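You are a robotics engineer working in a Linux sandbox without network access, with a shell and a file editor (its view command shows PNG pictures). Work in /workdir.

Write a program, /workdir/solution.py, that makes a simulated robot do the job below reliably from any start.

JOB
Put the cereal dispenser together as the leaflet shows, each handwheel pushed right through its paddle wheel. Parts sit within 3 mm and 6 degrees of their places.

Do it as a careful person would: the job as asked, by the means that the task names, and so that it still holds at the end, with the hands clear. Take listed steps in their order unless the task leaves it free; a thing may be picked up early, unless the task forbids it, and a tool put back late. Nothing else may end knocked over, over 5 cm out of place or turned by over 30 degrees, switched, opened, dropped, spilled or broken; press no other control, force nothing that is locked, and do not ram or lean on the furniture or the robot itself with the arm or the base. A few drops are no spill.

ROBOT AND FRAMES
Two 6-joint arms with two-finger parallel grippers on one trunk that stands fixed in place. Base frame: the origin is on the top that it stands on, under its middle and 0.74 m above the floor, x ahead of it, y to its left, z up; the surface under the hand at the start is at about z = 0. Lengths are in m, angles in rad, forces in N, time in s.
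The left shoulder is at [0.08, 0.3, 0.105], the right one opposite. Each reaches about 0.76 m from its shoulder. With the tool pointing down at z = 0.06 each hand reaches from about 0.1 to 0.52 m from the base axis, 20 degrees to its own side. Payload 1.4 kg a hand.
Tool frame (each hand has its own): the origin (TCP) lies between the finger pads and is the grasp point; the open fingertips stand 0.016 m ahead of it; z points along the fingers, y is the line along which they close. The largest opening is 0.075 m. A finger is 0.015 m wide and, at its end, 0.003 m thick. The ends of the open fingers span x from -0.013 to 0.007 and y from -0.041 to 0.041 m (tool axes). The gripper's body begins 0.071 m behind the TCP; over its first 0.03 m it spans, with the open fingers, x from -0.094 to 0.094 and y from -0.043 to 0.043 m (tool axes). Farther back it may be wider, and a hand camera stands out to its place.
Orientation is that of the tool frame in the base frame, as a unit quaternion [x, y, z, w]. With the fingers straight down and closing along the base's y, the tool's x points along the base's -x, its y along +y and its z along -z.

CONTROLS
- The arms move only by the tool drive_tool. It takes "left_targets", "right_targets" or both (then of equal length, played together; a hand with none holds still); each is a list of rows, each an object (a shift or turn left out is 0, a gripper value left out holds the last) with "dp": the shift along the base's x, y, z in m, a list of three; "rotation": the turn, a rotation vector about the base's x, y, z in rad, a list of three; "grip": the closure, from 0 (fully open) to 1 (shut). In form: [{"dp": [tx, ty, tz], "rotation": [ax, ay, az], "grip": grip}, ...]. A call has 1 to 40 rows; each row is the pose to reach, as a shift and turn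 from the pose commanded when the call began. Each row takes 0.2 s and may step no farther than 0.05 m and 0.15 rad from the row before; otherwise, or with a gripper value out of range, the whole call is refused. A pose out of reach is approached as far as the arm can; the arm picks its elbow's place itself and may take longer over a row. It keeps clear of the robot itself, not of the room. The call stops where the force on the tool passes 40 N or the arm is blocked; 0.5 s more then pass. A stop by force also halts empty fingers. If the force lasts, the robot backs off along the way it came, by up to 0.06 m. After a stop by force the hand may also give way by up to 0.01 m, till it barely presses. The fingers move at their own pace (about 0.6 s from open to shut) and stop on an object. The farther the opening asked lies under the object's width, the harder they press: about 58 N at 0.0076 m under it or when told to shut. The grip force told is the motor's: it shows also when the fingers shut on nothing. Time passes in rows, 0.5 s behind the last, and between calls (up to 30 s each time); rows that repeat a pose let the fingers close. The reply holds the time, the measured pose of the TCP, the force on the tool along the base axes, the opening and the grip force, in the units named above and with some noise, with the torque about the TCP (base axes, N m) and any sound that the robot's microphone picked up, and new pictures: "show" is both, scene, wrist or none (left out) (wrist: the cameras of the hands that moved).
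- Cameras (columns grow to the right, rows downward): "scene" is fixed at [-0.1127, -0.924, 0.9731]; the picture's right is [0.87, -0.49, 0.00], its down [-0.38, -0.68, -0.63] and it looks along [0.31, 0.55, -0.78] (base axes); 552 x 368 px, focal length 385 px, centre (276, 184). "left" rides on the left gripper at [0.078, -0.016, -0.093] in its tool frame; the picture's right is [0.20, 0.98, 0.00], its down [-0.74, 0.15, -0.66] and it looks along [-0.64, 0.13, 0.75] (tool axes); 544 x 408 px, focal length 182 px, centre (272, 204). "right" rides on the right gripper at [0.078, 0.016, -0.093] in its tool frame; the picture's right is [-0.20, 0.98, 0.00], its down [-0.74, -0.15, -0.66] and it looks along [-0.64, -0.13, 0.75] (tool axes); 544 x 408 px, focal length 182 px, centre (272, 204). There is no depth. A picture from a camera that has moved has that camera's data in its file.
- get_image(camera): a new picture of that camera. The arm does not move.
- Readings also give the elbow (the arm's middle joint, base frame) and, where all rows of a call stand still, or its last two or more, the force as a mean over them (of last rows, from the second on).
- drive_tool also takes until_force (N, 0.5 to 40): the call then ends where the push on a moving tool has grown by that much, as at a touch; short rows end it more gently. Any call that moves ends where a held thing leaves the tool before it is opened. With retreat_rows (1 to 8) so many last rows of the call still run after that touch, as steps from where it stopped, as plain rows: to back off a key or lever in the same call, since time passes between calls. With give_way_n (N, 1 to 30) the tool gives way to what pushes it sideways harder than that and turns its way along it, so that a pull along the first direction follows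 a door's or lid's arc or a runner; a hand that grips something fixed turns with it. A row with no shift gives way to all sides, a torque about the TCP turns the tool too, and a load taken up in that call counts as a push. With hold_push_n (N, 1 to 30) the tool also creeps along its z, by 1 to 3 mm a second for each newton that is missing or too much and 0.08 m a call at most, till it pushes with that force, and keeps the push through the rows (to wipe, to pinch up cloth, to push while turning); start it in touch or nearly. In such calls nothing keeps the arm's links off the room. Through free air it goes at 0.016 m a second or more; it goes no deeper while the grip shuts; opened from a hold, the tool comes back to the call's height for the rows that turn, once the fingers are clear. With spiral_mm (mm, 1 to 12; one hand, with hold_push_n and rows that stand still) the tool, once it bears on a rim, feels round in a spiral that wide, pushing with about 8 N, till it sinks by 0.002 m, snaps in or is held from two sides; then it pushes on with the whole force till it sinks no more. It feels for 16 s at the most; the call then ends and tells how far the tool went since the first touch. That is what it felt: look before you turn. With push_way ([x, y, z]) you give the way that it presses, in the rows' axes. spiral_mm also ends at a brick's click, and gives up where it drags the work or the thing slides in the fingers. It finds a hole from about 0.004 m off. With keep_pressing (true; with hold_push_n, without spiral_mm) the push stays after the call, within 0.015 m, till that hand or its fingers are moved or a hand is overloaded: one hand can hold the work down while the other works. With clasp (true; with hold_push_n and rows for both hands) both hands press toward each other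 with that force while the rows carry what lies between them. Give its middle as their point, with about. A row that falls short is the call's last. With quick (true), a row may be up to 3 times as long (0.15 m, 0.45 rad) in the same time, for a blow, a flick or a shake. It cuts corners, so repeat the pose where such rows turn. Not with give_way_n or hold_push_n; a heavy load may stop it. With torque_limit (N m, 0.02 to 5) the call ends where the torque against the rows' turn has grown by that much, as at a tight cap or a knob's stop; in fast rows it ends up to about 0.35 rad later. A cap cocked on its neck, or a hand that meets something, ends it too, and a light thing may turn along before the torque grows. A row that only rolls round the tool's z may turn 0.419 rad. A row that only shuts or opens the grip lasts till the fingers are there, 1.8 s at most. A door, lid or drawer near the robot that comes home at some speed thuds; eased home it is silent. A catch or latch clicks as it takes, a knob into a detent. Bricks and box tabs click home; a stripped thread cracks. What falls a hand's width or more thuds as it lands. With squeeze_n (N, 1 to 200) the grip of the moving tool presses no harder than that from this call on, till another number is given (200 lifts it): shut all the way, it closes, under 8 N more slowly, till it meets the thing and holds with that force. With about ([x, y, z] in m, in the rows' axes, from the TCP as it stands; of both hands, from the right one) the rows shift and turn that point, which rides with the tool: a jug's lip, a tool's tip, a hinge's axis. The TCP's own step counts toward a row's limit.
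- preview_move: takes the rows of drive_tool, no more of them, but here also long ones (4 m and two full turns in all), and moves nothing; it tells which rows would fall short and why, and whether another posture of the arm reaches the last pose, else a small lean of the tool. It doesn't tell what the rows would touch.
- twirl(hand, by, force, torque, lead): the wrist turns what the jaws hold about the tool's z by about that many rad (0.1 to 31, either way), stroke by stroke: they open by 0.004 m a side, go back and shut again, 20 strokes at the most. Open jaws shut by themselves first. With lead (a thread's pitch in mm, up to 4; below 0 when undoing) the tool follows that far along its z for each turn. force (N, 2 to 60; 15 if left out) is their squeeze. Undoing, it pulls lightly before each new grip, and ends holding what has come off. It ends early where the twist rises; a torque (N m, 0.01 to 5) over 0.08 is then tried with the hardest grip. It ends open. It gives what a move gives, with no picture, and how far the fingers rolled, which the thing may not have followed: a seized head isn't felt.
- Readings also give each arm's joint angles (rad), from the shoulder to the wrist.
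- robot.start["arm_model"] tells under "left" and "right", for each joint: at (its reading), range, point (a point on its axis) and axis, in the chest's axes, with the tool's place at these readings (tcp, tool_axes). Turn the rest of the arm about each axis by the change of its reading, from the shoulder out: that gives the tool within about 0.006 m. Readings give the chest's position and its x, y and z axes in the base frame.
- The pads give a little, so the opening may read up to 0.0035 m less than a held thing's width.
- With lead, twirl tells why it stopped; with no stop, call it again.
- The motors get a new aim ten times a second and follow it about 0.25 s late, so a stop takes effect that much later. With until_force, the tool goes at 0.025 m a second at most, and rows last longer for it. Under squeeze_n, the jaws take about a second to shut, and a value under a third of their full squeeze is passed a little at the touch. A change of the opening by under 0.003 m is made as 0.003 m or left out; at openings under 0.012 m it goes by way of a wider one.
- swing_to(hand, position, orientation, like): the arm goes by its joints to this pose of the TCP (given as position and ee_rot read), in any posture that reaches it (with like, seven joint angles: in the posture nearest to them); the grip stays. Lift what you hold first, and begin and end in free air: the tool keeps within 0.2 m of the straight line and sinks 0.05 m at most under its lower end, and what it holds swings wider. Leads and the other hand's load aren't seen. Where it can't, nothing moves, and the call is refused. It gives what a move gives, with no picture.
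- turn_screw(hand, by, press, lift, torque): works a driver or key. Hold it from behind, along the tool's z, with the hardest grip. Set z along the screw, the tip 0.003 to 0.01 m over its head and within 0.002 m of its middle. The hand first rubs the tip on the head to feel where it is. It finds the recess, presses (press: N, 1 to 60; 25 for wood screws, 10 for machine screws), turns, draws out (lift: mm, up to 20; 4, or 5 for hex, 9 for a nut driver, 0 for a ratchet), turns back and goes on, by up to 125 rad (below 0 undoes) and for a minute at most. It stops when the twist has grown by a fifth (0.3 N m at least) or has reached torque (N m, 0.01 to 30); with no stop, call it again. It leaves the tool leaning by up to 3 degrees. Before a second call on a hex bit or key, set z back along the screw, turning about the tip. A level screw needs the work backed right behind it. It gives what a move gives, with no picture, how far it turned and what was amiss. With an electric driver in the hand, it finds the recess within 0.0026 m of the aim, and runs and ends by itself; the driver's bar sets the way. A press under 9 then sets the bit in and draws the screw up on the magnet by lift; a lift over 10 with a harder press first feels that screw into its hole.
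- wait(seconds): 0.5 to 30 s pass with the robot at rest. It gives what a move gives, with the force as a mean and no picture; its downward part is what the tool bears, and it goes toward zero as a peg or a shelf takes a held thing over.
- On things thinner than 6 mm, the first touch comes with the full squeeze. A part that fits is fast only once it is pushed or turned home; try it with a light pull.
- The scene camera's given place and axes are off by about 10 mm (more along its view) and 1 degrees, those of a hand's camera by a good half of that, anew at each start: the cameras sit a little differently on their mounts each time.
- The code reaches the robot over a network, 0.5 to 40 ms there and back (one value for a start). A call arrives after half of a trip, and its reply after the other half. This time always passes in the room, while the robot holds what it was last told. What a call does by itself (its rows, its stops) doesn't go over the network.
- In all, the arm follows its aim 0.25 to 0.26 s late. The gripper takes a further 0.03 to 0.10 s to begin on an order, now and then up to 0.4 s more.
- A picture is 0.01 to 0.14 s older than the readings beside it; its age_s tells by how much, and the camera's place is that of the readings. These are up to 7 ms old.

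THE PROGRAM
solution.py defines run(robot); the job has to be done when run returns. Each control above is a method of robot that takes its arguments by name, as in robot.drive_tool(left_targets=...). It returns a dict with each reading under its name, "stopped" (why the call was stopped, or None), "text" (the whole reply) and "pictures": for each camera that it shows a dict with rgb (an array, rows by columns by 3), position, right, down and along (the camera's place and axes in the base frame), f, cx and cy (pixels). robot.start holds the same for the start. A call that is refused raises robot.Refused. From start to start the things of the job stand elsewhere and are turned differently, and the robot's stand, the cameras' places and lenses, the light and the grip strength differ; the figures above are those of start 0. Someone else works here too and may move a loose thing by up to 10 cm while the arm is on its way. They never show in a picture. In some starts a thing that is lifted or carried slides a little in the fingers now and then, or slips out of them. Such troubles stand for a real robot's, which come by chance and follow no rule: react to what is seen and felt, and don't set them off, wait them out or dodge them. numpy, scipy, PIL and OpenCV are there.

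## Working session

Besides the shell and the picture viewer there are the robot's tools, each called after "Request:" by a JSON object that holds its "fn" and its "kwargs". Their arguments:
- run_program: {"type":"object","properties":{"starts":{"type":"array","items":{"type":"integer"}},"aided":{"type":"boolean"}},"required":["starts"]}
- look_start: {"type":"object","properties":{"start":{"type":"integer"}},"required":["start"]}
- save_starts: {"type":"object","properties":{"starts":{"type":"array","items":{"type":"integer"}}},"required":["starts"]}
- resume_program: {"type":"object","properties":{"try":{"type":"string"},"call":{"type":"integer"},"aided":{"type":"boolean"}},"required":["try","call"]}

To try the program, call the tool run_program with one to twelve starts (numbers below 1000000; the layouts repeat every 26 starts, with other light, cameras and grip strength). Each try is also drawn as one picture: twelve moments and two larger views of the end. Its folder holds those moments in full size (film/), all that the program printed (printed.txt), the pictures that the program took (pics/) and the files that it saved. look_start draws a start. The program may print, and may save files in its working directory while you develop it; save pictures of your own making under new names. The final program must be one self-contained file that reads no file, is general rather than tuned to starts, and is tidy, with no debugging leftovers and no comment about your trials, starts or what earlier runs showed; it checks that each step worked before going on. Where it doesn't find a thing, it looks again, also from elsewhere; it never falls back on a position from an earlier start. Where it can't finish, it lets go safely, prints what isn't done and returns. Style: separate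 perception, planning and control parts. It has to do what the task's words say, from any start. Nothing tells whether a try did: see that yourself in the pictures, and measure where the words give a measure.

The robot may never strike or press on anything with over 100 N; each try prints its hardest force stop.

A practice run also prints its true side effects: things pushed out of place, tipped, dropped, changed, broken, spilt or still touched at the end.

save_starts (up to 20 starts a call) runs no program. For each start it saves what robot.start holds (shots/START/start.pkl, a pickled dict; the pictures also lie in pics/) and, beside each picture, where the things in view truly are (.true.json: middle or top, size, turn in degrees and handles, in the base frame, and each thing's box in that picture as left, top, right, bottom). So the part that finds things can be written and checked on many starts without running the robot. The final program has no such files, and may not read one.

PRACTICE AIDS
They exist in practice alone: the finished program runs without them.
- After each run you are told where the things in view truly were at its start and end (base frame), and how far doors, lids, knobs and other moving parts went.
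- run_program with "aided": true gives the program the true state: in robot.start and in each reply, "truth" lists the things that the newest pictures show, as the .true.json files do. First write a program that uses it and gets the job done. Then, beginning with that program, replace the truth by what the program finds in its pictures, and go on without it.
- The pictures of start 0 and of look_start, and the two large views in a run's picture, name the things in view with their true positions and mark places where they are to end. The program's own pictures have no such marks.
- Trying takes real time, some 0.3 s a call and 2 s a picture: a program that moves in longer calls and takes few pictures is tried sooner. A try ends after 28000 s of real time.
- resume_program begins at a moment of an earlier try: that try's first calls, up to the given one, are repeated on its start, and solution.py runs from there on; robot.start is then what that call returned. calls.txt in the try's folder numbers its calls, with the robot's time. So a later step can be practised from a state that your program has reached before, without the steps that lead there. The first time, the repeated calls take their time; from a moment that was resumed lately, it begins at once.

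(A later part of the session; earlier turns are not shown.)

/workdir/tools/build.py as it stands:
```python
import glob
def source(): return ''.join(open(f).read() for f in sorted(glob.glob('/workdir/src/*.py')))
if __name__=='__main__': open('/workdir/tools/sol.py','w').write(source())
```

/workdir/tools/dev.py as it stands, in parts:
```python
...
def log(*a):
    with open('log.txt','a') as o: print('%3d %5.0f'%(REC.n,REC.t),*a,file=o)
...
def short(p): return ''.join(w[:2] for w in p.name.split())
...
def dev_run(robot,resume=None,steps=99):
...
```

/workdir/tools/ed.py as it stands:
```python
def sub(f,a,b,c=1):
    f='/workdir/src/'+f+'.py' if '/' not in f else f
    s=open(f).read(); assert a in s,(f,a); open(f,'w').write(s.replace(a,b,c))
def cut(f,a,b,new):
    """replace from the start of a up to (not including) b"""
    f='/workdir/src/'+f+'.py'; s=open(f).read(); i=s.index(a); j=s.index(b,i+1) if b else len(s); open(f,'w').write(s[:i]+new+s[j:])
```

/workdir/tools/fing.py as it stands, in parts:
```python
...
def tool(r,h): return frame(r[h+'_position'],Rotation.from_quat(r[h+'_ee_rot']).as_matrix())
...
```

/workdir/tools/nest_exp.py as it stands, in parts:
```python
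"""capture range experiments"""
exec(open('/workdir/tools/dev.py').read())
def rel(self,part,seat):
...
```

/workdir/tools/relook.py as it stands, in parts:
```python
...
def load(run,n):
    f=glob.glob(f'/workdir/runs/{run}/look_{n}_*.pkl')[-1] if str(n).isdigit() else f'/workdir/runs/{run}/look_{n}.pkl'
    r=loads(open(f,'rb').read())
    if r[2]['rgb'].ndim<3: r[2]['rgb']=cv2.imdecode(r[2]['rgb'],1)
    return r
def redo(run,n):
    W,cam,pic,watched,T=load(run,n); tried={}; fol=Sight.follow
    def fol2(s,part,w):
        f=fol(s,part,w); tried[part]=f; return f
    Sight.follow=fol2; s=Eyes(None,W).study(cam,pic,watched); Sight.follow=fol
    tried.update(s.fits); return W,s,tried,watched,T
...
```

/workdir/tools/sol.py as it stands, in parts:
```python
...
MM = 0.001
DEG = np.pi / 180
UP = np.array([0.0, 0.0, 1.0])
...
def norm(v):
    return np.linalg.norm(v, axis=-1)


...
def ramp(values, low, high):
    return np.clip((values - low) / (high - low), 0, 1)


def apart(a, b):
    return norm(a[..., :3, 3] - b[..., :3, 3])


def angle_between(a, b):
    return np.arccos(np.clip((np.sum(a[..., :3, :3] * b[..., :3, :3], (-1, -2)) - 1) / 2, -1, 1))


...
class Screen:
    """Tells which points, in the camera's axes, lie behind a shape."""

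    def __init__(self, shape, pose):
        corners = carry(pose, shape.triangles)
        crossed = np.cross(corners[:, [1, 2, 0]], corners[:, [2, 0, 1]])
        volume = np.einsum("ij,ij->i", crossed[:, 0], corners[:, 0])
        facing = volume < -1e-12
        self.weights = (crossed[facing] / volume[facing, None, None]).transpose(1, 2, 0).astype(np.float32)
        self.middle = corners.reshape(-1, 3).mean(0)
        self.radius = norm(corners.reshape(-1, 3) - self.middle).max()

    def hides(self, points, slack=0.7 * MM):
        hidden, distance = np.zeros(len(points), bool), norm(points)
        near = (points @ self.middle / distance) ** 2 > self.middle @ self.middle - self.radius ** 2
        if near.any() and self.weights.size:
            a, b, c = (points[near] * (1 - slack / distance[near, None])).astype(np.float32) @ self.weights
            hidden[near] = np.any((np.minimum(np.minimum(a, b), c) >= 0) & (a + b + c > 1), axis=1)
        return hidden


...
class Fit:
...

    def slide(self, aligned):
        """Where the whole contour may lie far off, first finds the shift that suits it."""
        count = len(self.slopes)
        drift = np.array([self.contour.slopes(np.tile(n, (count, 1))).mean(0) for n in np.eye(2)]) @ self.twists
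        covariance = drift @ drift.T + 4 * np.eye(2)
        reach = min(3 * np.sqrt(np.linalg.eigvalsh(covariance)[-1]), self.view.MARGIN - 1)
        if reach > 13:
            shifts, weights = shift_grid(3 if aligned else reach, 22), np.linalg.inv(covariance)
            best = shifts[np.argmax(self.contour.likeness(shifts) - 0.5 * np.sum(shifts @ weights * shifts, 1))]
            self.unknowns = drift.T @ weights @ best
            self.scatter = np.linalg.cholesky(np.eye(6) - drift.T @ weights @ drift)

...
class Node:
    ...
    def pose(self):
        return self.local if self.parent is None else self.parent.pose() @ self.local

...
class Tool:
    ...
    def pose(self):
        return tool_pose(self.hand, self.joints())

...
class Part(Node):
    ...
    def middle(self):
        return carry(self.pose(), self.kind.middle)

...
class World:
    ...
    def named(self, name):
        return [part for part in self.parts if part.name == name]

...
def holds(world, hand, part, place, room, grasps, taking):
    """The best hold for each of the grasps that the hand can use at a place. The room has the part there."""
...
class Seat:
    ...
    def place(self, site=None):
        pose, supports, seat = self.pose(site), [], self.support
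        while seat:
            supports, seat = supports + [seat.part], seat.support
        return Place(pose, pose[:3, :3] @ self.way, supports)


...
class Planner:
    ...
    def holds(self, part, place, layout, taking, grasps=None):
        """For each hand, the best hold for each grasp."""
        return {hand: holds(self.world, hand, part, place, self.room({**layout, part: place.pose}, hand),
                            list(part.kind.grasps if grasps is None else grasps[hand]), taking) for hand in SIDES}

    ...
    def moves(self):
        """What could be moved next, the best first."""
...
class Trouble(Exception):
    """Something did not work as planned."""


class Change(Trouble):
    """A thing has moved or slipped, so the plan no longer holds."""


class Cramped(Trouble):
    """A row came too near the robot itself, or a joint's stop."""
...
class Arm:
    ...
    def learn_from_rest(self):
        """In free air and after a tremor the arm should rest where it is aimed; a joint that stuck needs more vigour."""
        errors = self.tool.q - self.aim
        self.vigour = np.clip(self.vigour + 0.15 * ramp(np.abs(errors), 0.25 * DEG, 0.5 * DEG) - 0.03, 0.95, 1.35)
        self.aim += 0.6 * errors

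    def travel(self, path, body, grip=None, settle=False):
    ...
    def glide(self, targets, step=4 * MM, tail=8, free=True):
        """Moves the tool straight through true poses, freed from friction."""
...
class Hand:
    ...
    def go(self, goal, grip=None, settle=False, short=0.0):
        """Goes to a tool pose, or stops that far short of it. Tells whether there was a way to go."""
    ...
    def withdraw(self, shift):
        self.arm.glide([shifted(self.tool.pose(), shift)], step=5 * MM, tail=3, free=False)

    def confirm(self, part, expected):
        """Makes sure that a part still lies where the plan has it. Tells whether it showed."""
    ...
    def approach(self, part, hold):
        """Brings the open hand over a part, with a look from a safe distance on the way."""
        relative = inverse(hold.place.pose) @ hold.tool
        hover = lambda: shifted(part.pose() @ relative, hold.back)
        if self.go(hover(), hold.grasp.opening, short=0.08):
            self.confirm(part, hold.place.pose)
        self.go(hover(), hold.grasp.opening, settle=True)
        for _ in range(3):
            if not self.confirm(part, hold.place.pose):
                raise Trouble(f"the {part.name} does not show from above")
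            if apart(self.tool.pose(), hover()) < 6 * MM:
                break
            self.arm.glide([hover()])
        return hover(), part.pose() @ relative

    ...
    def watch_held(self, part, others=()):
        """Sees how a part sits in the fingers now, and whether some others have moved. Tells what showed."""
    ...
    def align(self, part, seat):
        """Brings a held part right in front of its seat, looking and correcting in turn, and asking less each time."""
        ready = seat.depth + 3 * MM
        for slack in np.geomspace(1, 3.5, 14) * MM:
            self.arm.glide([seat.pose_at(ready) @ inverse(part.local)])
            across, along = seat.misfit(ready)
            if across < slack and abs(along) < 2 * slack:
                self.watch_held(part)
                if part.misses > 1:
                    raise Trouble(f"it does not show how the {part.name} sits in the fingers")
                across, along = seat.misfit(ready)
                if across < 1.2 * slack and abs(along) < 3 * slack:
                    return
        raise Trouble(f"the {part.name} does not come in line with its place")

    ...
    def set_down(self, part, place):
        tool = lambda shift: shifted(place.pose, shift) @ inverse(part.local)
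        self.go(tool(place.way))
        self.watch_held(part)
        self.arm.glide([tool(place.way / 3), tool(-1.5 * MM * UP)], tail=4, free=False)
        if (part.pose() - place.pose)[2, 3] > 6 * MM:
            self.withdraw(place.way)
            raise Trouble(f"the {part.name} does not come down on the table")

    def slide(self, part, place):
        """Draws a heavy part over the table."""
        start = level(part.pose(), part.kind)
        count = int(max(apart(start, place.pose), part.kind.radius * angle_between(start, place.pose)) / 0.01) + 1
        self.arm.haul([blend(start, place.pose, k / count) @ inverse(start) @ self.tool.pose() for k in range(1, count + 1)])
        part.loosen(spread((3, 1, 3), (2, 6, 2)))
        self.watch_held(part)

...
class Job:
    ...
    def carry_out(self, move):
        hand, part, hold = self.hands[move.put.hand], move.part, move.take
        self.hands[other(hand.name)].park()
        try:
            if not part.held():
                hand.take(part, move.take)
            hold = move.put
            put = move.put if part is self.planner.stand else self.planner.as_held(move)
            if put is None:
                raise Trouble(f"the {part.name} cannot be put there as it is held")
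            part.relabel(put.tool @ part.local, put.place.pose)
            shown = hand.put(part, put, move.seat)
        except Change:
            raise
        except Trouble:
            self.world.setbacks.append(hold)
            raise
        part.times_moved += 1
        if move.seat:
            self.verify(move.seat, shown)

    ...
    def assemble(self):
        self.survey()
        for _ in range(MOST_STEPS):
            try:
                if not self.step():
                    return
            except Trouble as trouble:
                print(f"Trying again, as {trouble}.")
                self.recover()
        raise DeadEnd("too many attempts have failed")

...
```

```bash
cd /workdir; export OMP_NUM_THREADS=1 OPENBLAS_NUM_THREADS=1
cat > tools/mvs.py <<'E'
import pickle,numpy as np,sys,glob
f=open(min(glob.glob('/workdir/runs/%s*'%sys.argv[1]),key=len)+'/moves.pkl','rb')
while True:
    try: n,kw,r=pickle.load(f)
    except EOFError: break
    if int(sys.argv[2])<=n<=int(sys.argv[3]):
        h='left' if 'left_targets' in kw else 'right'
        print(n,h,len(kw[h+'_targets']),np.round(r[h+'_position'],4),r[h+'_contact_force'],r[h+'_torque'],r[h+'_finger_gap'],np.round(np.array(r[h+'_joint angles'])*57.3,0),(r['stopped'] or '')[:30])
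        if len(sys.argv)>4: print(np.round([np.r_[t['dp']]*1000 for t in kw[h+'_targets']]).astype(int).tolist())
E
python3 tools/mvs.py 042_start25 100 111 1 | cut -c1-600; python3 tools/relook.py 042_start25 101,108 1.4
```

```text
100 right 20 [0.1422 0.1413 0.0416] [-0.1, 0.8, 0.6] [0.0, 0.0, -0.01] 0.0578 [74. 48.  0. 57. 76. 89. 62.] 
[[-5, 5, -11], [-6, 14, -29], [-8, 22, -48], [-9, 28, -63], [-9, 32, -74], [-12, 26, -91], [-8, 34, -62], [-3, 39, -33], [-8, 33, -64], [-13, 25, -93], [-8, 33, -66], [-4, 38, -38], [-8, 33, -64], [-12, 27, -89], [-8, 33, -66], [-5, 37, -43], [-8, 33, -64], [-11, 28, -84], [-6, 37, -48], [-8, 33, -65]]
102 right 26 [0.1376 0.1428 0.019 ] [0.0, 0.0, 0.0] [0.11, -0.04, -0.02] 0.0576 [75. 48.  0. 62. 70. 89. 63.] stopped in row 19 (right hand)
[[-8, -5, -24], [-4, 1, -2], [0, 6, 21], [-4, 1, -8], [-8, -6, -35], [-4, 1, -12], [0, 7, 11], [-4, 1, -17], [-8, -7, -45], [-4, 1, -21], [1, 7, 4], [-4, 1, -24], [-9, -8, -52], [-4, 1, -23], [1, 8, 7], [-3, 1, -21], [-8, -7, -48], [-4, 1, -23], [0, 7, 3], [-3, 1, -21], [-7, -5, -44], [-4, 1, -23], [0, 6, -1], [-7, -4, -40], [-1, 5, -5], [-4, 1, -22]]
103 right 1 [0.1376 0.1428 0.0191] [-0.7, -1.1, 0.0] [0.06, -0.01, -0.04] 0.0578 [75. 48.  0. 62. 70. 89. 63.] 
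[[0, 0, 0]]
104 right 1 [0.1376 0.1428 0.0191] [0.1, -0.4, 0.5] [0.03, 0.03, -0.02] 0.0578 [75. 48.  0. 62. 70. 89. 63.] 
[[0, 0, 0]]
105 right 16 [0.1378 0.143  0.0369] [2.2, 4.3, 0.7] [-0.03, 0.03, -0.02] 0.0578 [75. 48.  0. 57. 75. 89. 62.] 
[[-4, -7, -19], [0, 0, 9], [4, 5, 37], [0, 0, 13], [-4, -7, -10], [0, 0, 18], [4, 5, 46], [0, 0, 21], [-4, -7, -3], [1, 0, 25], [5, 6, 54], [1, 1, 26], [-3, -6, 0], [0, -1, 19], [3, 3, 39], [1, 0, 23]]
107 right 16 [0.138  0.1404 0.039 ] [-0.1, 0.0, -0.5] [0.01, 0.0, 0.05] 0.0578 [75. 48.  0. 57. 75. 89. 62.] 
[[1, -2, 11], [-4, -7, -26], [1, 0, 2], [5, 6, 31], [0, 0, 1], [-4, -8, -28], [0, 0, -1], [4, 5, 26], [0, 0, 1], [-4, -6, -23], [0, 0, -1], [3, 4, 21], [0, 0, 1], [-3, -5, -19], [3, 3, 16], [0, 0, 0]]
109 right 26 [0.1378 0.1431 0.0193] [1.7, 2.9, 0.5] [-0.01, 0.03, 0.02] 0.0578 [75. 48.  0. 61. 71. 89. 62.] 
[[-4, -3, -18], [0, 2, 1], [4, 6, 21], [0, 1, -6], [-4, -5, -32], [0, 1, -10], [4, 6, 12], [0, 1, -15], [-4, -5, -42], [0, 1, -19], [4, 6, 5], [0, 1, -22], [-5, -6, -48], [0, 1, -21], [4, 7, 7], [0, 2, -19], [-4, -5, -45], [0, 1, -21], [4, 6, 3], [0, 2, -19], [-4, -4, -41], [0, 1, -21], [3, 5, -1], [-3, -3, -37], [2, 5, -4], [0, 2, -20]]
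110 right 1 [0.1379 0.143  0.0192] [1.7, 1.8, 0.4] [-0.03, 0.08, 0.05] 0.0354 [75. 48.  0. 61. 71. 89. 62.] 
[[0, 0, 0]]
111 right 17 [0.1378 0.1396 0.0341] [-0.2, -2.7, -2.2] [0.03, 0.0, -0.02] 0.0354 [75. 48.  0. 58. 75. 90. 63.] 
[[-4, -6, -18], [0, 0, 8], [4, 4, 34], [0, 0, 12], [-4, -6, -10], [0, 0, 16], [4, 4, 42], [0, 0, 20], [-4, -6, -2], [0, 0, 23], [3, 4, 49], [0, -1, 22], [-4, -7, -3], [-1, -1, 21], [3, 3, 46], [-2, -3, 10], [0, 0, 25]]
101 orha 0.73/34 ch 0.58/186 pawh 0.54/196 st 0.51/83 ho 0.55/330 br 0.57/516
108 orha 0.72/33 ch 0.58/185 pawh 0.54/194 st 0.53/83 ho 0.55/330 br 0.59/512
```

```bash
cd /workdir; X="CHECKPOINT|glide err" N=90 W=150 tools/lg 042_start3 330 400
```

```text
/workdir/runs/042_start3
330 677 look right ho 0.56/374
333 685 grip 0 -> 2.4
335 687 look right ho 0.60/199
337 692 look scene !pawh 0.00/0
338 692 look right st 0.40/16 ho 0.68/199
340 696 look right !st 0.43/6 !pawh 0.00/0 ho 0.64/197 !pawh 0.19/180
342 701 misfit@9 0.5 0.8 [ 0.4 -0.3 0.8 0.1 0.1 0. ]
343 701 look right !pawh 0.00/0 ho 0.66/199 !pawh 0.25/201
343 701 misfit@9 1.3 0.8 [-0.3 -1.2 0.8 -0.2 0. -0.1]
344 704 misfit@9 1.5 -2.5 [-0.3 -1.4 -2.7 -0.3 -0.4 0.2]
345 707 misfit@9 2.4 -2.6 [ 2.2 -0.4 -2.9 -0.4 -0.5 -0.2]
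346 709 misfit@9 0.8 -2.3 [ 0.6 -0.3 -2.5 -0.3 -0.4 0.2]
347 709 look right !pawh 0.00/0 ho 0.67/197 !pawh 0.26/203
347 709 misfit@9 0.9 -2.4 [ 0.6 0.6 -2.5 0.2 -0.2 0.1]
348 712 misfit@2 1.0 4.4 [ 0.4 -0.7 4.2 0.5 0.4 -0.2]
349 715 circle 0.0022 F [0.5, -0.6, -0.5]
349 715 misfit@2 0.5 4.8 [-0.5 -0. 4.5 0.9 0.7 -0.1]
350 719 circle 0.0032 F [-3.1, 2.0, -0.9]
350 719 misfit@2 2.3 4.4 [-1.9 0.9 4. 1. 0.8 -0.4]
351 724 circle 0.004200000000000001 F [-1.0, 2.2, 1.3]
352 724 look right !pawh 0.00/0 ho 0.63/198 !pawh 0.25/197
352 724 misfit@2 4.9 4.6 [-4.8 0.7 4.2 0.6 1.1 -0.1]
352 724 misfit@0 4.9 6.6 [-4.8 0.7 6.2 0.6 1.1 -0.1]
354 729 misfit@9 1.6 -2.1 [ 0.3 -1.4 -2.2 -0.2 0.1 -0.2]
355 732 misfit@9 1.8 -1.9 [ 1.3 -1.3 -2. -0.3 -0.2 0. ]
356 734 misfit@9 1.0 1.1 [ 1. 0.1 1.1 -0. -0.1 0. ]
357 734 look right !pawh 0.00/0 ho 0.67/197 !pawh 0.26/204
357 734 misfit@9 1.5 1.0 [ 1.4 -0. 0.9 0. -0.3 0. ]
358 737 misfit@9 1.3 1.6 [-0.4 -1. 1.6 0. -0. 0.4]
359 737 look right !pawh 0.00/0 ho 0.67/197 !pawh 0.27/204
359 737 misfit@9 1.2 1.5 [ 0.6 -0.9 1.4 -0. -0.2 0.2]
360 740 misfit@2 2.5 3.7 [-1.3 2.1 3.4 0.7 0.6 -0.1]
361 744 circle 0.0022 F [-1.3, -0.7, -3.0]
361 744 misfit@2 4.6 3.9 [-3.5 2.7 3.5 0.8 0.9 -0.2]
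362 748 circle 0.0032 F [-1.5, -1.3, -4.3]
362 748 misfit@2 4.7 4.1 [-3.1 3.4 3.6 0.9 1.1 -0.2]
363 753 circle 0.004200000000000001 F [-0.4, 1.6, 2.9]
364 753 look right !pawh 0.00/0 ho 0.63/199 !pawh 0.24/204
364 753 misfit@2 6.2 4.0 [-5.6 2.4 3.6 0.5 1. 0.1]
364 753 misfit@0 6.2 6.0 [-5.6 2.4 5.6 0.5 1. 0.1]
366 757 misfit@9 2.5 -1.2 [-2.4 0.7 -1.3 0. 0.4 -0.1]
367 760 misfit@9 1.6 -0.5 [ 1.4 -0.7 -0.6 -0.3 -0.2 0. ]
368 762 misfit@9 0.5 0.3 [-0.4 0.1 0.3 -0.1 -0. 0.1]
369 762 look right !pawh 0.00/0 ho 0.67/197 !pawh 0.27/205
369 762 misfit@9 1.4 0.4 [ 1.2 0.4 0.3 -0. -0.3 -0.2]
370 765 misfit@2 3.8 4.3 [-3.6 -1. 4. 0.6 0.5 -0.1]
371 769 circle 0.0022 F [-0.4, 1.6, 0.2]
371 769 misfit@2 3.9 4.8 [-3.7 -0.1 4.4 0.9 0.8 -0.2]
372 773 circle 0.0032 F [0.4, 0.0, -2.3]
372 773 misfit@2 4.7 4.4 [-4.4 0.9 4. 0.7 0.6 -0.3]
373 778 circle 0.004200000000000001 F [-1.5, 1.4, 0.4]
374 778 look right !pawh 0.00/0 ho 0.67/198 !pawh 0.25/193
374 778 misfit@2 6.6 4.9 [-6.4 -1.4 4.4 0.8 1.1 0.1]
374 778 misfit@0 6.6 6.9 [-6.4 -1.4 6.4 0.8 1.1 0.1]
376 782 TROUBLE the hopper does not go in T [-66.2 -3.8 238. ] yaw 2 tilt 1 z [0.171, 0.304] bel [ 5. 5. 11.] st [0.26, -0.163]
377 782 look right !pawh 0.00/0 ho 0.65/198 !pawh 0.27/188
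378 782 look right !pawh 0.00/0 ho 0.67/198 !pawh 0.25/187
379 782 look scene !pawh 0.02/6
379 782 MOVE hopper right 2.2 seat [ 52. -23. 90. 69. 120. 29.] [ 52. -25. 95. 66. 120. 28.] plan 0s
381 784 look right !st 0.00/0 ho 0.67/197 !pawh 0.23/115
383 790 misfit@9 1.8 -2.0 [ 1.1 -1.3 -2.2 -0.5 -0.3 -0.1]
384 792 misfit@9 1.5 -1.0 [-1. -0.7 -1. -0.1 -0.1 0.3]
385 795 misfit@9 1.1 1.7 [-0.2 1. 1.6 0.1 0.1 -0.1]
386 795 look right !pawh 0.00/0 ho 0.68/197 !pawh 0.23/204
386 795 misfit@9 1.1 1.2 [ 0.7 0.7 1.1 0.1 -0.1 -0.2]
387 798 misfit@2 0.6 3.2 [-0.3 -0.5 3. 0.6 0.3 0.1]
388 802 circle 0.0022 F [0.0, 1.7, -1.2]
388 802 misfit@2 1.1 1.9 [ 0.3 0.8 1.6 0.6 0.2 -0.3]
389 806 circle 0.0032 F [1.3, 0.4, -2.0]
389 806 misfit@2 0.3 1.0 [ 0.2 0.2 0.9 0.3 -0.1 0. ]
390 806 look right !pawh 0.00/0 ho 0.66/198 !pawh 0.24/196
390 806 misfit@2 1.0 0.6 [ 0.6 0.8 0.5 0.5 -0.1 -0. ]
391 808 misfit@0 2.2 -0.4 [ 0.9 1.9 -0.5 0.3 0.1 -0.2]
392 808 look right !pawh 0.00/0 ho 0.67/198 !pawh 0.25/194
392 808 misfit@0 1.7 -0.4 [ 0.5 1.5 -0.5 0.3 0.2 -0.1]
394 810 grip 15 -> 14.6
396 813 look right ho 0.55/410 !pawh 0.26/99
396 813 misfit@0 0.8 -0.3 [-0. -0.1 -0.4 0.2 -0.1 1. ]
396 813 verify ho True 0.17
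396 813 misfit@0 0.8 -0.3 [-0. -0.1 -0.4 0.2 -0.1 1. ]
399 826 look left !pawh 0.00/0 ho 0.58/258 !pawh 0.00/0
399 826 misfit@0 1.2 -0.5 [ 0. -0.6 -0.5 0.1 -0.1 1. ]
399 826 misfit@0 1.2 -0.5 [ 0. -0.6 -0.5 0.1 -0.1 1. ]
399 826 DONE hopper [ 0. -0.6 -0.5 0.1 -0.1 1. ] T [-60.7 -0.6 231. ] yaw 2 tilt 0 z [0.166, 0.296] bel [ 1. -1. -0.] st [0.26, -0.163]
399 826 MOVE hopper right 1.5 seat [-35. 6. 107. 33. 50. -45.] [ 7. -35. 100. 63. 88. -2.] plan 0s
```

```bash
cd /workdir; export OMP_NUM_THREADS=1 OPENBLAS_NUM_THREADS=1; grep -n "Screen(" src/*.py | cut -c1-170; grep -n setbacks src/*.py tools/*.py | grep -v sol.py | cut -c1-170; cat tools/replay.py; cat src/b_shape.py
```

```text
src/e_fit.py:124:        own = Screen(shape, pose)
src/g_sight.py:41:        held = [Screen(part.kind.shape, self.seen(part.pose())) for part in self.world.known() if part.parent is self.tool]
src/g_sight.py:88:                found.append(Screen(other.kind.shape, pose))
src/g_sight.py:113:        screens = [Screen(chute.kind.shape, pose)] + self.screens(chute)
src/g_sight.py:265:        screens = {part: Screen(part.kind.shape, pose) for part, pose in poses.items()}
src/f_world.py:185:        self.rests, self.setbacks, self.bare_spots, self.caution = [], [], [], 1.0
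src/k_plan.py:34:    for failed in world.setbacks:
src/p_job.py:96:            self.world.setbacks.append(hold)
tools/dev.py:44:        o.world.__dict__.setdefault('setbacks',[])
"""replay.py run a b : chain the looks a..b (while one part is held) with the present code; error of held part against its support"""
exec(open('/workdir/tools/relook.py').read().split("if __name__")[0])
def looks(run):
    return sorted((int(f.split('_')[-2]),f.split('_')[-1][:-4]) for f in glob.glob(f'/workdir/runs/{run}/look_*.pkl'))
def rel_err(W,held,sup,T):
    a=[t for t in T or [] if TN.get(t['name'])==held.name]; b=[t for t in T or [] if TN.get(t['name'])==sup.name]
    if not a or not b: return None
    ta=min(a,key=lambda t:norm(t['centre']-held.middle())); tb=min(b,key=lambda t:norm(t['centre']-sup.middle()))
    if norm(tb['centre']-sup.middle())>.05: return None
    return ((held.middle()-sup.middle())-(np.array(ta['centre'])-tb['centre']))/MM
def replay(run,a,b,show=True):
    W=None; out=[]
    for n,cam in looks(run):
        if not a<=n<=b: continue
        W2,cam,pic,watched,T=load(run,'%d_%s'%(n,cam)); idx=[W2.parts.index(p) for p in watched]
        if W is None: W=W2
        else:
            for h in SIDES: W.tools[h].moved(W2.tools[h].q,W2.tools[h].opening)
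            for p in W.held():
                if W.parts.index(p) in idx: p.loosen(spread((0.5, 0.2, 0.5), (0.3, 0.6, 0.3)))
        if not W2.held(): break
        watched=[W.parts[i] for i in idx]; held=W.held()[0]
        if len(watched)>1: sup=watched[1]; watched=PICK(watched)
        else: sup=None
        s=Eyes(None,W).study(cam,pic,watched)
        if str(n) in os.environ.get('DRAW','').split(','):
            g=float(os.environ.get('GAIN',3)); v=copy.copy(s.view); im=cv2.GaussianBlur(v.rgb,(0,0),.6); bx=[int(x) for x in os.environ.get("BOX","0,0,374,208").split(",")]
            v.rgb=np.clip((im-np.median(im[bx[1]:bx[3],bx[0]:bx[2]].reshape(-1,3),0))*g+128,0,255); IMS.append(draw(v,list(s.fits.values()),float(os.environ.get("SC",2.2)),bx,text=str(n))); sheet(IMS,2)
        if sup is not None:
            e=rel_err(W,held,sup,T); out.append((n,e))
            if show: print(n,'err',None if e is None else e.round(1),' '.join('%s %.2f/%d'%(short(p),f.support,f.size) for p,f in s.fits.items()))
    return out
PICK=lambda w:w; IMS=[]
def spans(run,word):
    out=[];a=None
    for l in open(f'/workdir/runs/{run}/log.txt'):
        w=l.split()
        if len(w)<3: continue
        if w[2] in('MOVE','DONE','TROUBLE') and a is not None and w[2]!='MOVE': out.append((a,int(w[0]))); a=None
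        if w[2]=='MOVE': want=word in l and ' seat ' in l
        if w[2]=='grip' and w[3]=='0' and want: a=int(w[0]); want=False
    return out
if __name__=='__main__':
    exec(os.environ.get('PRE',''))
    if sys.argv[2].isdigit(): replay(glob.glob('/workdir/runs/%s'%sys.argv[1])[0].split('/')[-1],int(sys.argv[2]),int(sys.argv[3]))
    else:
        for run in sorted(glob.glob('/workdir/runs/%s'%sys.argv[1])):
            run=run.split('/')[-1]
            for a,b in spans(run,sys.argv[2]):
                r=replay(run,a,b,False); print(run,a,' '.join('-' if e is None else '%.1f/%.0f'%(norm(e[:2]),e[2]) for n,e in r[:14]))


# ======================================================================================
# Shapes of the parts (millimetres in the calls, metres in the results)
# ======================================================================================

def square(half_x, half_y, corner=0.0):
    """Outline of a rectangle, counter-clockwise, with rounded corners if asked."""
    points = []
    for k, (sx, sy) in enumerate(((1, 1), (-1, 1), (-1, -1), (1, -1))):
        for a in (np.linspace(0, 90, 3) + 90 * k) * DEG if corner else [0.0]:
            points.append((sx * (half_x - corner) + corner * np.cos(a),
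                           sy * (half_y - corner) + corner * np.sin(a)))
    return np.array(points)


def circle(radius, sides=20):
    a = np.arange(sides) * 2 * np.pi / sides
    return radius * 1.006 * np.c_[np.cos(a), np.sin(a)]


ALONG_Y = turned(rot_x(-np.pi / 2))


class Shape:
    """Triangles that hide what lies behind them, edges to look for, and boxes to keep clear of."""

    def __init__(self, colour, clear=False):
        self.colour, self.clear = colour, clear
        self.triangles = np.zeros((0, 3, 3))
        self.edges = np.zeros((0, 4, 3))
        self.outline_only = np.zeros(0, bool)
        self.edge_colours, self.bevels = [], np.zeros(0)
        self.boxes = []

    def add_edge(self, a, b, left, right, outline_only, colour, bevel=0.0):
        self.bevels = np.append(self.bevels, bevel * MM)
        self.edges = np.concatenate([self.edges, [[a, b, left, right]]])
        self.outline_only = np.append(self.outline_only, outline_only)
        self.edge_colours.append(colour or self.colour)

    def loft(self, rings, pose=np.eye(4), caps=(-1, 1), round_sides=False, soft=(), unseen=(),
             solid=True, colour=None, bevel=0.0):
        """Skins a list of (outline, height).

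        A cap is the z direction that the end face looks along, or 0 for none. Soft rings and round
        sides show only where they are the outline; unseen rings are never looked for. The bevel is
        the radius by which the edges, or those of each ring, are rounded.
        """
        loops = [carry(pose, np.c_[o, np.full(len(o), z)] * MM) for o, z in rings]
        count, bevels = len(loops[0]), np.broadcast_to(bevel, len(rings))
        ahead = (np.arange(count) + 1) % count
        bands = [unit(np.cross(hi[ahead] - lo, hi - lo[ahead])) for lo, hi in zip(loops, loops[1:])]
        ends = [np.tile(pose[:3, 2] * cap, (count, 1)) if cap else band
                for cap, band in zip(caps, (bands[0], bands[-1]))]
        faces = []
        for lo, hi, band in zip(loops, loops[1:], bands):
            for i, j in enumerate(ahead):
                faces += [(lo[i], lo[j], hi[j]), (lo[i], hi[j], hi[i])]
                self.add_edge(lo[j], hi[j], band[i], band[j], round_sides, colour, 0.0 if round_sides else bevels[0])
        normals = [ends[0]] + bands + [ends[1]]
        for k, loop in enumerate(loops):
            if k not in unseen:
                for i, j in enumerate(ahead):
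                    self.add_edge(loop[i], loop[j], normals[k][i], normals[k + 1][i], k in soft, colour, bevels[k])
        for cap, loop in zip(caps, (loops[0], loops[-1])):
            if cap and solid:
                faces += [(loop[0], loop[i], loop[i + 1])[::cap] for i in range(1, count - 1)]
        self.triangles = np.concatenate([self.triangles, faces])

    def block(self, half_x, half_y, low, high, pose=np.eye(4), **options):
        self.loft([(square(half_x, half_y), low), (square(half_x, half_y), high)], pose, **options)

    def plate(self, half_x, half_y, z, pose=np.eye(4), facing=1):
        """A face without edges."""
        p = carry(pose, np.c_[square(half_x, half_y), np.full(4, z)] * MM)
        self.triangles = np.concatenate([self.triangles, [p[[0, 1, 2]][::facing], p[[0, 2, 3]][::facing]]])

    def mark(self, outline, pose, colour=None):
        """A line drawn on a face that looks along the pose's z."""
        loop = carry(pose, np.c_[outline, np.zeros(len(outline))] * MM)
        for a, b in zip(loop, np.roll(loop, -1, 0)):
            self.add_edge(a, b, pose[:3, 2], pose[:3, 2], False, colour or "any")

    def keep_clear(self, half_x, half_y, low, high, x=0.0, y=0.0):
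        self.boxes.append(np.array([[x, y, (low + high) / 2], [half_x, half_y, (high - low) / 2]]) * MM)

    def keep_walls_clear(self, half_x, half_y, low, high):
        for side in (-1, 1):
            self.keep_clear(half_x, 1.5, low, high, y=side * (half_y - 1.5))
            self.keep_clear(1.5, half_y, low, high, x=side * (half_x - 1.5))

    def skin(self, spacing=26 * MM):
        """Points spread over the boxes."""
        points = []
        for centre, half in self.boxes:
            lines = [np.linspace(-h, h, int(2 * h / spacing) + 2) if h > 3 * MM else [0.0] for h in half]
            points += list(centre + np.stack(np.meshgrid(*lines), -1).reshape(-1, 3))
        return np.array(points)[np.unique(np.round(np.array(points) / (9 * MM)), axis=0, return_index=True)[1]]
```

```bash
cd /workdir; export OMP_NUM_THREADS=1 OPENBLAS_NUM_THREADS=1
python3 - <<'E'
exec(open('/workdir/tools/ed.py').read())
sub('e_fit','''    """Tells which points, in the camera's axes, lie behind a shape."""

    def __init__(self, shape, pose):''','''    """Tells which points, in the camera's axes, lie behind a shape. A clear one veils other things from within, too."""

    def __init__(self, shape, pose, own=False):''')
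sub('e_fit','''        facing = volume < -1e-12
''','''        facing = (np.abs(volume) if shape.clear and not own else -volume) > 1e-12
''')
sub('e_fit','own = Screen(shape, pose)','own = Screen(shape, pose, own=True)')
E
python3 tools/build.py
cat > /tmp/cmp.py <<'E'
exec(open('/workdir/tools/relook.py').read().split("if __name__")[0])
import re
for run in sys.argv[1:]:
    old={}
    for l in open(f'/workdir/runs/{run}/log.txt'):
        w=l.split()
        if len(w)>3 and w[2]=='look': old[(int(w[0]),w[3])]=re.findall(r'([!+]?[a-z]+) (\S+)/(\d+)',' '.join(w[4:]))
    for (n,cam),o in old.items():
        if cam=='scene' or n<20: continue
        W,cam,pic,watched,T=load(run,'%d_%s'%(n,cam))
        c=W.cameras[cam].pose()[:3,3]
        hs=[p for p in W.named('hopper') if p.known and norm((p.middle()-c)[:2])<0.16]
        if not hs: continue
        W,s,tried,watched,T=redo(run,'%d_%s'%(n,cam))
        new=['%s%s %.2f/%d'%('' if p in s.fits else '!',short(p),f.support,f.size) for p,f in tried.items() if p in watched or (p not in s.fits and p.misses)]
        a=sorted('%s %s/%s'%x for x in o); b=sorted(new)
        if a!=b: print(run,n,'|',' '.join(x for x in a if x not in b),'->',' '.join(x for x in b if x not in a))
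E
(timeout 500 python3 /tmp/cmp.py 042_start3 042_start24 > /tmp/c1.txt &  timeout 500 python3 /tmp/cmp.py 042_start6 042_start13 > /tmp/c2.txt; wait); cat /tmp/c1.txt /tmp/c2.txt | cut -c1-170 | head -70
```

```text
042_start6 399 | !grli 0.23/69 ho 0.46/373 -> ho 0.48/342
042_start6 446 | grli 0.51/292 -> grli 0.51/291
042_start13 61 | st 0.47/293 -> st 0.48/293
042_start13 87 | !grli 0.06/144 -> !grli 0.00/0
042_start13 298 | !orha 0.31/32 -> !orha 0.32/32
042_start13 340 | !grli 0.05/141 -> 
042_start13 346 | !grli 0.06/51 -> !grli 0.00/0
042_start13 351 | !grli 0.06/37 -> !grli 0.00/0
042_start13 353 | !grli 0.06/30 -> !grli 0.00/0
042_start13 357 | !grli 0.06/72 -> !grli 0.00/0
```

```bash
cd /workdir; export OMP_NUM_THREADS=1 OPENBLAS_NUM_THREADS=1
python3 - <<'E'
exec(open('/workdir/tools/ed.py').read())
sub('k_plan','''    for failed in world.setbacks:
        unlike = (apart(tools, failed.tool) / 0.03) ** 2 + (angle_between(tools, failed.tool) / (20 * DEG)) ** 2
        costs += (failed.hand == hand) * 1.8 * np.exp(-unlike)
''','''    for failed, gravity in world.setbacks:
        unlike = (apart(tools, failed.tool) / 0.03) ** 2 + (angle_between(tools, failed.tool) / (20 * DEG)) ** 2
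        costs += (failed.hand == hand) * gravity * np.exp(-unlike)
''')
sub('p_job','''        except Change:
            raise
        except Trouble:
            self.world.setbacks.append(hold)
            raise
''','''        except Trouble as trouble:
            self.world.setbacks.append((hold, trouble.gravity))
            raise
''')
sub('m_control','''    """Something did not work as planned."""
''','''    """Something did not work as planned; the gravity tells how much that speaks against trying it the same way again."""

    gravity = 1.8
''')
sub('m_control','''    """A thing has moved or slipped, so the plan no longer holds."""
''','''    """A thing has moved or slipped, so the plan no longer holds."""

    gravity = 0.6
''')
sub('n_handle','''        if self.go(hover(), hold.grasp.opening, short=0.08):
            self.confirm(part, hold.place.pose)
''','''        shown = self.go(hover(), hold.grasp.opening, short=0.08) and self.confirm(part, hold.place.pose)
''')
sub('n_handle','''            if not self.confirm(part, hold.place.pose):
                raise''','''            if not (self.confirm(part, hold.place.pose) or shown):
                raise''')
s=open('/workdir/tools/dev.py').read()
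s=s.replace("o.world.__dict__.setdefault('setbacks',[])","o.world.setbacks=[x if isinstance(x,tuple) else (x,1.8) for x in o.world.__dict__.get('setbacks',[])]")
open('/workdir/tools/dev.py','w').write(s)
E
python3 tools/build.py; ls runs/042_start1/cp_* | sort -t_ -k3 -n | head -4
cat > solution.py <<'E'
exec(open('/workdir/tools/dev.py').read())
def run(robot): dev_run(robot,('042_start1',51),99)
E
```

```text
runs/042_start1/cp_19.pkl
runs/042_start1/cp_51.pkl
runs/042_start1/cp_56.pkl
runs/042_start1/cp_67.pkl
```

Request:
{"fn": "resume_program", "kwargs": {"try": "042_start1", "call": 51, "aided": true}}

```text
start 1: the program ran to its end; ended at 940 s after 567 calls; force stops 0; side effects: cd bridge is still touched; picture: runs/043_start1/film.png
truly, at the start (base frame, m): dispenser stand middle [0.255, -0.199, 0.065], turned -81.0 degrees; crumb tray middle [0.265, -0.661, 0.01], turned -3.0 degrees; dispenser bridge middle [0.281, 0.29, 0.006], turned -19.0 degrees; dispenser chute middle [0.133, 0.01, 0.033], turned -100.0 degrees; paddle wheel middle [0.296, 0.053, 0.019], turned -99.0 degrees; orange handwheel middle [0.217, 0.162, 0.017], turned -90.0 degrees; cereal hopper middle [0.394, 0.025, 0.065], turned -87.0 degrees; orange hopper lid middle [0.33, 0.142, 0.016], turned -90.0 degrees; dispenser chute middle [0.166, -0.41, 0.033], turned -77.0 degrees; paddle wheel middle [0.135, -0.484, 0.019], turned -95.0 degrees; green handwheel middle [0.217, -0.562, 0.017], turned -90.0 degrees; cereal hopper middle [0.431, -0.319, 0.065], turned -114.0 degrees; green hopper lid middle [0.403, -0.465, 0.016], turned -101.0 degrees; dispenser leaflet middle [0.584, 0.126, 0.133], turned -93.0 degrees
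truly, at the end (base frame, m): dispenser stand middle [0.258, -0.131, 0.065], turned -83.0 degrees; crumb tray middle [0.259, -0.131, 0.026], turned 97.0 degrees; dispenser bridge middle [0.181, 0.516, 0.216], turned 63.0 degrees; dispenser chute middle [0.133, 0.01, 0.033], turned -100.0 degrees; paddle wheel middle [0.087, -0.123, 0.019], turned 134.0 degrees; orange handwheel middle [0.217, 0.162, 0.017], turned -90.0 degrees; orange hopper lid middle [0.33, 0.142, 0.016], turned -90.0 degrees; dispenser chute middle [0.166, -0.41, 0.033], turned -77.0 degrees; paddle wheel middle [0.135, -0.484, 0.019], turned -95.0 degrees; green handwheel middle [0.217, -0.562, 0.017], turned -90.0 degrees; cereal hopper middle [0.431, -0.319, 0.065], turned -114.0 degrees; green hopper lid middle [0.403, -0.465, 0.016], turned -101.0 degrees
Not done, or not in its place: bridge, chute, chute, paddle wheel, paddle wheel, orange handwheel, green handwheel, hopper, hopper, orange lid, green lid.
```

```bash
cd /workdir; tools/sm 043
```

```text
== 043_start1 618   940 
 pw>R trR brL 
  !129 the bridge does not come in line with its place
  !139 the bridge does not come down on the table x67
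  !604 too many attempts have failed
  br>L br>L br>L
  END tr1.0 br659.2/9.00 ch178.1/9.00 ch263.2/9.00 pawh220.3/9.00 pawh349.5/9.00 orha274.3/9.00 grha397.6/9.00 ho239.6/9.00 ho267.4/9.00 orli367.9/9.00 grli421.7/9.00
Not done, or not in its place: bridge, chute, chute, paddle wheel, paddle wheel, orange handwheel, green handwheel, hopper, hopper, orange lid, green lid.
```

```bash
cd /workdir; export OMP_NUM_THREADS=1 OPENBLAS_NUM_THREADS=1; X="CHECKPOINT" N=75 W=190 tools/lg 043_start1 95 147; python3 tools/mvs.py 043_start1 104 140
```

```text
/workdir/runs/043_start1
 95 192 glide err [ 1. 1. -0.7] [ 0. -0.3 0.1] F [0.3, 1.1, -1.3]
 96 192 look right tr 0.60/265
 96 192 misfit@0 1.0 0.5 [ 0.8 0.6 0.2 -0.1 -0.2 -0. ]
 96 192 verify tr True 0.34
 96 192 misfit@0 1.0 0.5 [ 0.8 0.6 0.2 -0.1 -0.2 -0. ]
 98 197 look right tr 0.70/137
 98 197 misfit@0 1.1 0.5 [ 0.8 0.7 0.1 -0.3 -0.3 -0. ]
 98 197 misfit@0 1.1 0.5 [ 0.8 0.7 0.1 -0.3 -0.3 -0. ]
 98 197 DONE tray [ 0.8 0.7 0.1 -0.3 -0.3 -0. ] T [ 0. -0. 26.] yaw 180 tilt 0 z [0.016, 0.036] bel [1. 1. 0.] st [0.258, -0.131]
 98 197 MOVE bridge left 5.5 seat [-11. -23. 148. 28. 70. -26.] [ 61. 26. 72. 51. 80. -18.] plan 0s
101 206 look left br 0.66/410
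103 210 look left br 0.66/579
104 213 glide err [-0.1 0.4 1.7] [ 0.2 -0.3 -0. ] F [-2.1, -1.9, 2.8]
105 216 glide err [-0.1 -0. 2. ] [ 0. -0. -0.1] F [-0.6, 0.3, 4.3]
106 217 grip 0 -> 36.0
107 220 glide err [-4.9 -0.8 -7.3] [-0.2 1.2 0. ] F [-0.9, -1.5, -3.1]
108 220 look left br 0.62/551
110 224 look scene 
111 224 look left st 0.57/186 br 0.66/551
113 227 look left st 0.55/126 br 0.69/545
115 234 glide err [-1.6 2.2 -1.9] [0.6 1.2 0. ] F [1.8, -2.7, 2.0]
115 234 misfit@23 3.2 -0.8 [-2.7 -1.5 -2. -1.1 0.8 0. ]
116 238 glide err [-2.8 1.5 -4.1] [ 0.7 0.8 -0. ] F [0.0, -0.8, 0.1]
116 238 misfit@23 3.6 -3.0 [-2.1 -2.7 -4.1 -0.6 0.8 -0. ]
117 241 glide err [-0.3 2.4 -5.7] [1.1 0.5 0.7] F [-2.8, 1.7, -3.7]
117 241 misfit@23 3.6 -4.3 [-2.7 0.1 -5.8 -0.3 1.2 0.7]
118 245 glide err [-1.1 2.2 -3.9] [1. 0.8 0.1] F [-2.1, 2.2, -2.7]
118 245 misfit@23 3.0 -2.5 [-2.6 -0.9 -3.9 -0.6 1.1 0.1]
119 249 glide err [-2.1 2.2 -1.1] [ 0.5 0.3 -0.2] F [2.4, -1.4, 1.5]
119 249 misfit@23 3.5 -0.4 [-2.6 -1.8 -1.1 -0.2 0.5 -0.2]
120 252 glide err [-1.7 1.9 -2.2] [0.9 0.4 0.3] F [2.0, -4.2, 1.8]
120 252 misfit@23 3.4 -1.1 [-2.4 -1.4 -2.3 -0.3 0.9 0.3]
121 256 glide err [-1.4 2.4 0.4] [0.4 0.5 0.2] F [-5.2, 7.4, -5.8]
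121 256 misfit@23 3.3 1.0 [-2.8 -1.1 0.3 -0.4 0.5 0.2]
122 259 glide err [-1.2 2.5 -0.2] [0.8 0.8 0.2] F [-1.7, -0.5, -1.5]
122 259 misfit@23 3.3 0.9 [-2.8 -1. -0.3 -0.7 0.9 0.2]
123 263 glide err [-2.3 2.2 -2.5] [ 0.3 0.7 -0. ] F [-5.5, 7.5, -5.9]
123 263 misfit@23 3.5 -1.9 [-2.6 -2.1 -2.5 -0.6 0.4 -0. ]
124 267 glide err [-1.8 2.4 -0. ] [0.3 0.1 0.1] F [-1.9, 2.2, -2.0]
124 267 misfit@23 3.3 0.3 [-2.7 -1.5 -0.1 -0.1 0.3 0.1]
125 270 glide err [-3.1 1.1 -2.6] [1. 0.6 0.1] F [-1.8, 2.9, -3.2]
125 270 misfit@23 3.9 -1.3 [-1.9 -2.9 -2.7 -0.4 1. 0.1]
126 275 glide err [-1.5 2.1 -2.5] [0.4 0.7 0.1] F [-2.7, 4.0, -2.7]
126 275 misfit@23 3.0 -1.9 [-2.4 -1.3 -2.6 -0.6 0.5 0.1]
127 278 glide err [-1.4 2. 0.4] [0.5 0.4 0.1] F [0.2, -0.2, 0.1]
127 278 misfit@23 2.8 1.1 [-2.3 -1.1 0.4 -0.3 0.5 0.1]
128 278 look left br 0.69/479
128 278 misfit@23 4.5 3.8 [-2.3 -1.1 -3.9 -3.2 -5.7 -1. ]
129 284 glide err [ 12.3 -17.5 6.6] [-4.3 -3.6 -1.9] F [-0.2, -1.1, -1.7]
129 284 misfit@23 27.0 13.5 [20.5 10. 7. 2.9 -4.9 -1.9]
129 284 TROUBLE the bridge does not come in line with its place T [ -1.2 -1.9 135. ] yaw -1 tilt 6 z [0.114, 0.156] bel [22. 12. 11.] st [0.258, -0.131]
130 284 look left br 0.65/516
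131 284 look left br 0.64/516
132 284 look scene 
132 284 MOVE bridge left 7.9 [0.3 0.28] [ 61. 37. 47. 68. 80. -21.] [ 4. -13. 140. 31. 89. 3.] plan 0s
134 290 look scene 
135 290 look left br 0.72/515
137 292 look left br 0.74/515
138 296 glide err [ 5.7 -3.1 12.9] [ 2.3 -2.8 0.1] F [-0.5, 0.8, -2.1]
139 299 glide err [ 3.4 -2.8 9.1] [ 2.2 -2. -0.5] F [0.7, 0.5, -2.6]
139 299 TROUBLE the bridge does not come down on the table T [-381.5 93.2 40. ] yaw 79 tilt 2 z [0.029, 0.05] bel [-6. 8. 12.] st [0.258, -0.131]
140 299 look left br 0.74/515
141 299 look left br 0.74/515
142 299 look scene 
142 299 MOVE bridge left 7.3 [0.3 0.34] [ 9. -18. 133. 39. 96. 5.] [-12. -12. 139. 32. 84. -12.] plan 0s
144 301 look left br 0.71/516
145 305 glide err [ 5.1 -5.6 10. ] [ 1.9 -2.1 0.1] F [2.0, -0.8, -1.5]
146 308 glide err [ 4.3 -5.7 7.5] [ 1.4 -1.7 -0.6] F [0.2, 1.1, -0.8]
146 308 TROUBLE the bridge does not come down on the table T [-446. 109.2 48. ] yaw 81 tilt 4 z [0.032, 0.064] bel [ 5. 0. -1.] st [0.258, -0.131]
147 308 look left br 0.70/518
104 left 14 [0.2778 0.2913 0.0246] [-2.1, -1.9, 2.8] [0.13, -0.02, 0.06] 0.0577 [-10. -23.   0. 149.  30.  67. -25.] 
105 left 10 [0.2778 0.2909 0.0249] [-0.6, 0.3, 4.3] [0.11, -0.02, 0.04] 0.0577 [-10. -23.   0. 149.  30.  67. -25.] 
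106 left 1 [0.2786 0.2912 0.0252] [-1.2, 0.2, 3.2] [0.17, 0.01, 0.09] 0.036 [-10. -23.   0. 149.  30.  67. -25.] 
107 left 10 [0.2737 0.2903 0.0428] [-0.9, -1.5, -3.1] [0.02, -0.04, -0.01] 0.036 [-10. -25.   0. 145.  36.  67. -25.] 
109 left 20 [ 0.3113 -0.0317  0.1878] [-6.0, 5.0, -6.3] [-0.1, 0.02, 0.05] 0.036 [ 46.  15.   0.  76.  59.  70. -15.] 
112 left 7 [ 0.2337 -0.1171  0.1938] [-5.6, 9.6, -8.4] [-0.09, 0.06, 0.02] 0.036 [ 61.  28.   0.  56.  69.  70. -16.] 
114 left 16 [ 0.2531 -0.1286  0.1571] [0.2, 0.6, -1.1] [0.02, 0.0, 0.02] 0.0357 [ 60.  31.   0.  61.  62.  69. -18.] 
115 left 13 [ 0.254  -0.1281  0.1556] [1.8, -2.7, 2.0] [0.07, 0.07, 0.08] 0.0357 [ 60.  31.   0.  61.  62.  69. -18.] 
116 left 14 [ 0.2528 -0.1287  0.1534] [0.0, -0.8, 0.1] [0.08, 0.11, 0.0] 0.0357 [ 60.  30.   0.  62.  61.  69. -18.] 
117 left 16 [ 0.2554 -0.1279  0.1517] [-2.8, 1.7, -3.7] [-0.08, -0.02, 0.32] 0.0357 [ 60.  31.   0.  62.  61.  70. -18.] 
118 left 16 [ 0.2546 -0.1279  0.1536] [-2.1, 2.2, -2.7] [-0.08, -0.01, 0.09] 0.0357 [ 60.  31.   0.  61.  62.  70. -18.] 
119 left 17 [ 0.2536 -0.1278  0.1564] [2.4, -1.4, 1.5] [-0.01, 0.03, 0.02] 0.0357 [ 60.  30.   0.  62.  61.  70. -19.] 
120 left 15 [ 0.2541 -0.128   0.1552] [2.0, -4.2, 1.8] [0.09, 0.06, 0.11] 0.0353 [ 60.  30.   0.  61.  62.  70. -18.] 
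121 left 15 [ 0.2544 -0.1274  0.1579] [-5.2, 7.4, -5.8] [-0.1, 0.0, 0.17] 0.0353 [ 60.  30.   0.  61.  62.  70. -18.] 
122 left 15 [ 0.2547 -0.1273  0.1573] [-1.7, -0.5, -1.5] [0.06, 0.04, 0.23] 0.0353 [ 60.  31.   0.  61.  62.  70. -18.] 
123 left 15 [ 0.2536 -0.1274  0.1551] [-5.5, 7.5, -5.9] [-0.08, 0.02, 0.26] 0.0353 [ 60.  30.   0.  62.  61.  69. -18.] 
124 left 17 [ 0.2541 -0.1272  0.1575] [-1.9, 2.2, -2.0] [-0.01, 0.03, 0.18] 0.0353 [ 60.  30.   0.  62.  61.  70. -18.] 
125 left 16 [ 0.2529 -0.1283  0.1549] [-1.8, 2.9, -3.2] [0.08, 0.01, 0.2] 0.0353 [ 60.  31.   0.  61.  62.  70. -18.] 
126 left 18 [ 0.2546 -0.1273  0.1551] [-2.7, 4.0, -2.7] [0.04, -0.05, 0.25] 0.0353 [ 60.  30.   0.  62.  61.  69. -18.] 
127 left 16 [ 0.2547 -0.1273  0.158 ] [0.2, -0.2, 0.1] [0.22, 0.05, 0.19] 0.0353 [ 60.  30.   0.  61.  62.  70. -18.] 
129 left 22 [ 0.2674 -0.1482  0.1671] [-0.2, -1.1, -1.7] [0.0, 0.0, 0.02] 0.0353 [ 62.  38.   0.  46.  68.  76. -20.] 
133 left 22 [0.3343 0.1919 0.1489] [4.0, -2.9, 0.6] [0.0, -0.04, -0.11] 0.0353 [ 20. -15.   0. 115.  47.  87.  -1.] 
136 left 7 [0.3014 0.2572 0.057 ] [5.5, -1.6, 0.5] [-0.03, 0.15, -0.1] 0.0353 [  8. -16.   0. 135.  38.  88.   5.] 
138 left 15 [0.3045 0.2639 0.0346] [-0.5, 0.8, -2.1] [0.0, -0.02, -0.03] 0.0353 [  7. -15.   0. 139.  31.  90.   5.] 
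139 left 10 [0.3074 0.2607 0.0684] [0.7, 0.5, -2.6] [0.04, 0.02, -0.06] 0.0353 [ 10. -18.   0. 134.  38.  93.   6.] 
```

```bash
cd /workdir; export OMP_NUM_THREADS=1 OPENBLAS_NUM_THREADS=1
python3 - <<'E'
exec(open('/workdir/tools/ed.py').read())
sub('m_control','''        self.aim += 0.6 * errors
''','''        self.aim += errors * (0.6 + 0.35 * ramp(np.abs(errors), 1 * DEG, 2.5 * DEG))
''')
sub('n_handle','''looking and correcting in turn, and asking less each time."""
        ready = seat.depth + 3 * MM
        for slack in np.geomspace(1, 3.5, 14) * MM:
''','''looking and correcting in turn, and asking less each time."""
        for slack in np.geomspace(1, 3.5, 14) * MM:
            ready = seat.depth + 0.02 * part.kind.radius + 2 * slack
''')
cut('n_handle','''        self.go(tool(place.way))
''','''    def slide(''','''        self.go(tool(place.way), settle=True)
        self.watch_held(part)
        for beyond in (1.5 * MM, 7 * MM):
            self.arm.glide([tool(-beyond * UP)], step=3 * MM, tail=4, free=False)
            if (part.pose() - place.pose)[2, 3] < 6 * MM:
                return
        self.withdraw(place.way)
        raise Trouble(f"the {part.name} does not come down on the table")

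''')
E
python3 tools/build.py
cat > solution.py <<'E'
exec(open('/workdir/tools/dev.py').read())
def run(robot): dev_run(robot,('043_start1',139),99)
E
ls runs/043_start1/cp_1[34]*; head -c 600 runs/043_start1/calls.txt; grep -c . runs/043_start1/calls.txt
```

```text
runs/043_start1/cp_132.pkl
runs/043_start1/cp_142.pkl
runs/043_start1/cp_149.pkl
1 4.7 s drive_tool
2 6.6 s drive_tool
3 9.3 s drive_tool
4 9.4 s get_image
5 13.0 s drive_tool
6 13.0 s get_image
7 16.6 s drive_tool
8 21.1 s drive_tool
9 21.1 s get_image
10 24.0 s drive_tool
11 24.0 s get_image
12 27.7 s drive_tool
13 27.7 s get_image
14 30.6 s drive_tool
15 30.6 s get_image
16 33.1 s drive_tool
17 33.1 s get_image
18 39.5 s drive_tool
19 39.5 s get_image
20 53.0 s drive_tool
21 56.8 s drive_tool
22 56.8 s get_image
23 60.4 s drive_tool
24 60.4 s get_image
25 66.0 s drive_tool
26 68.5 s drive_tool
27 69.9 s drive_tool
28 71.4 s drive_tool
29 71.5 s get_image
30 72.9 s drive618
```

```bash
cd /workdir; cat > solution.py <<'E'
exec(open('/workdir/tools/dev.py').read())
def run(robot): dev_run(robot,('043_start1',142),99)
E
```

```text
(no output)
```

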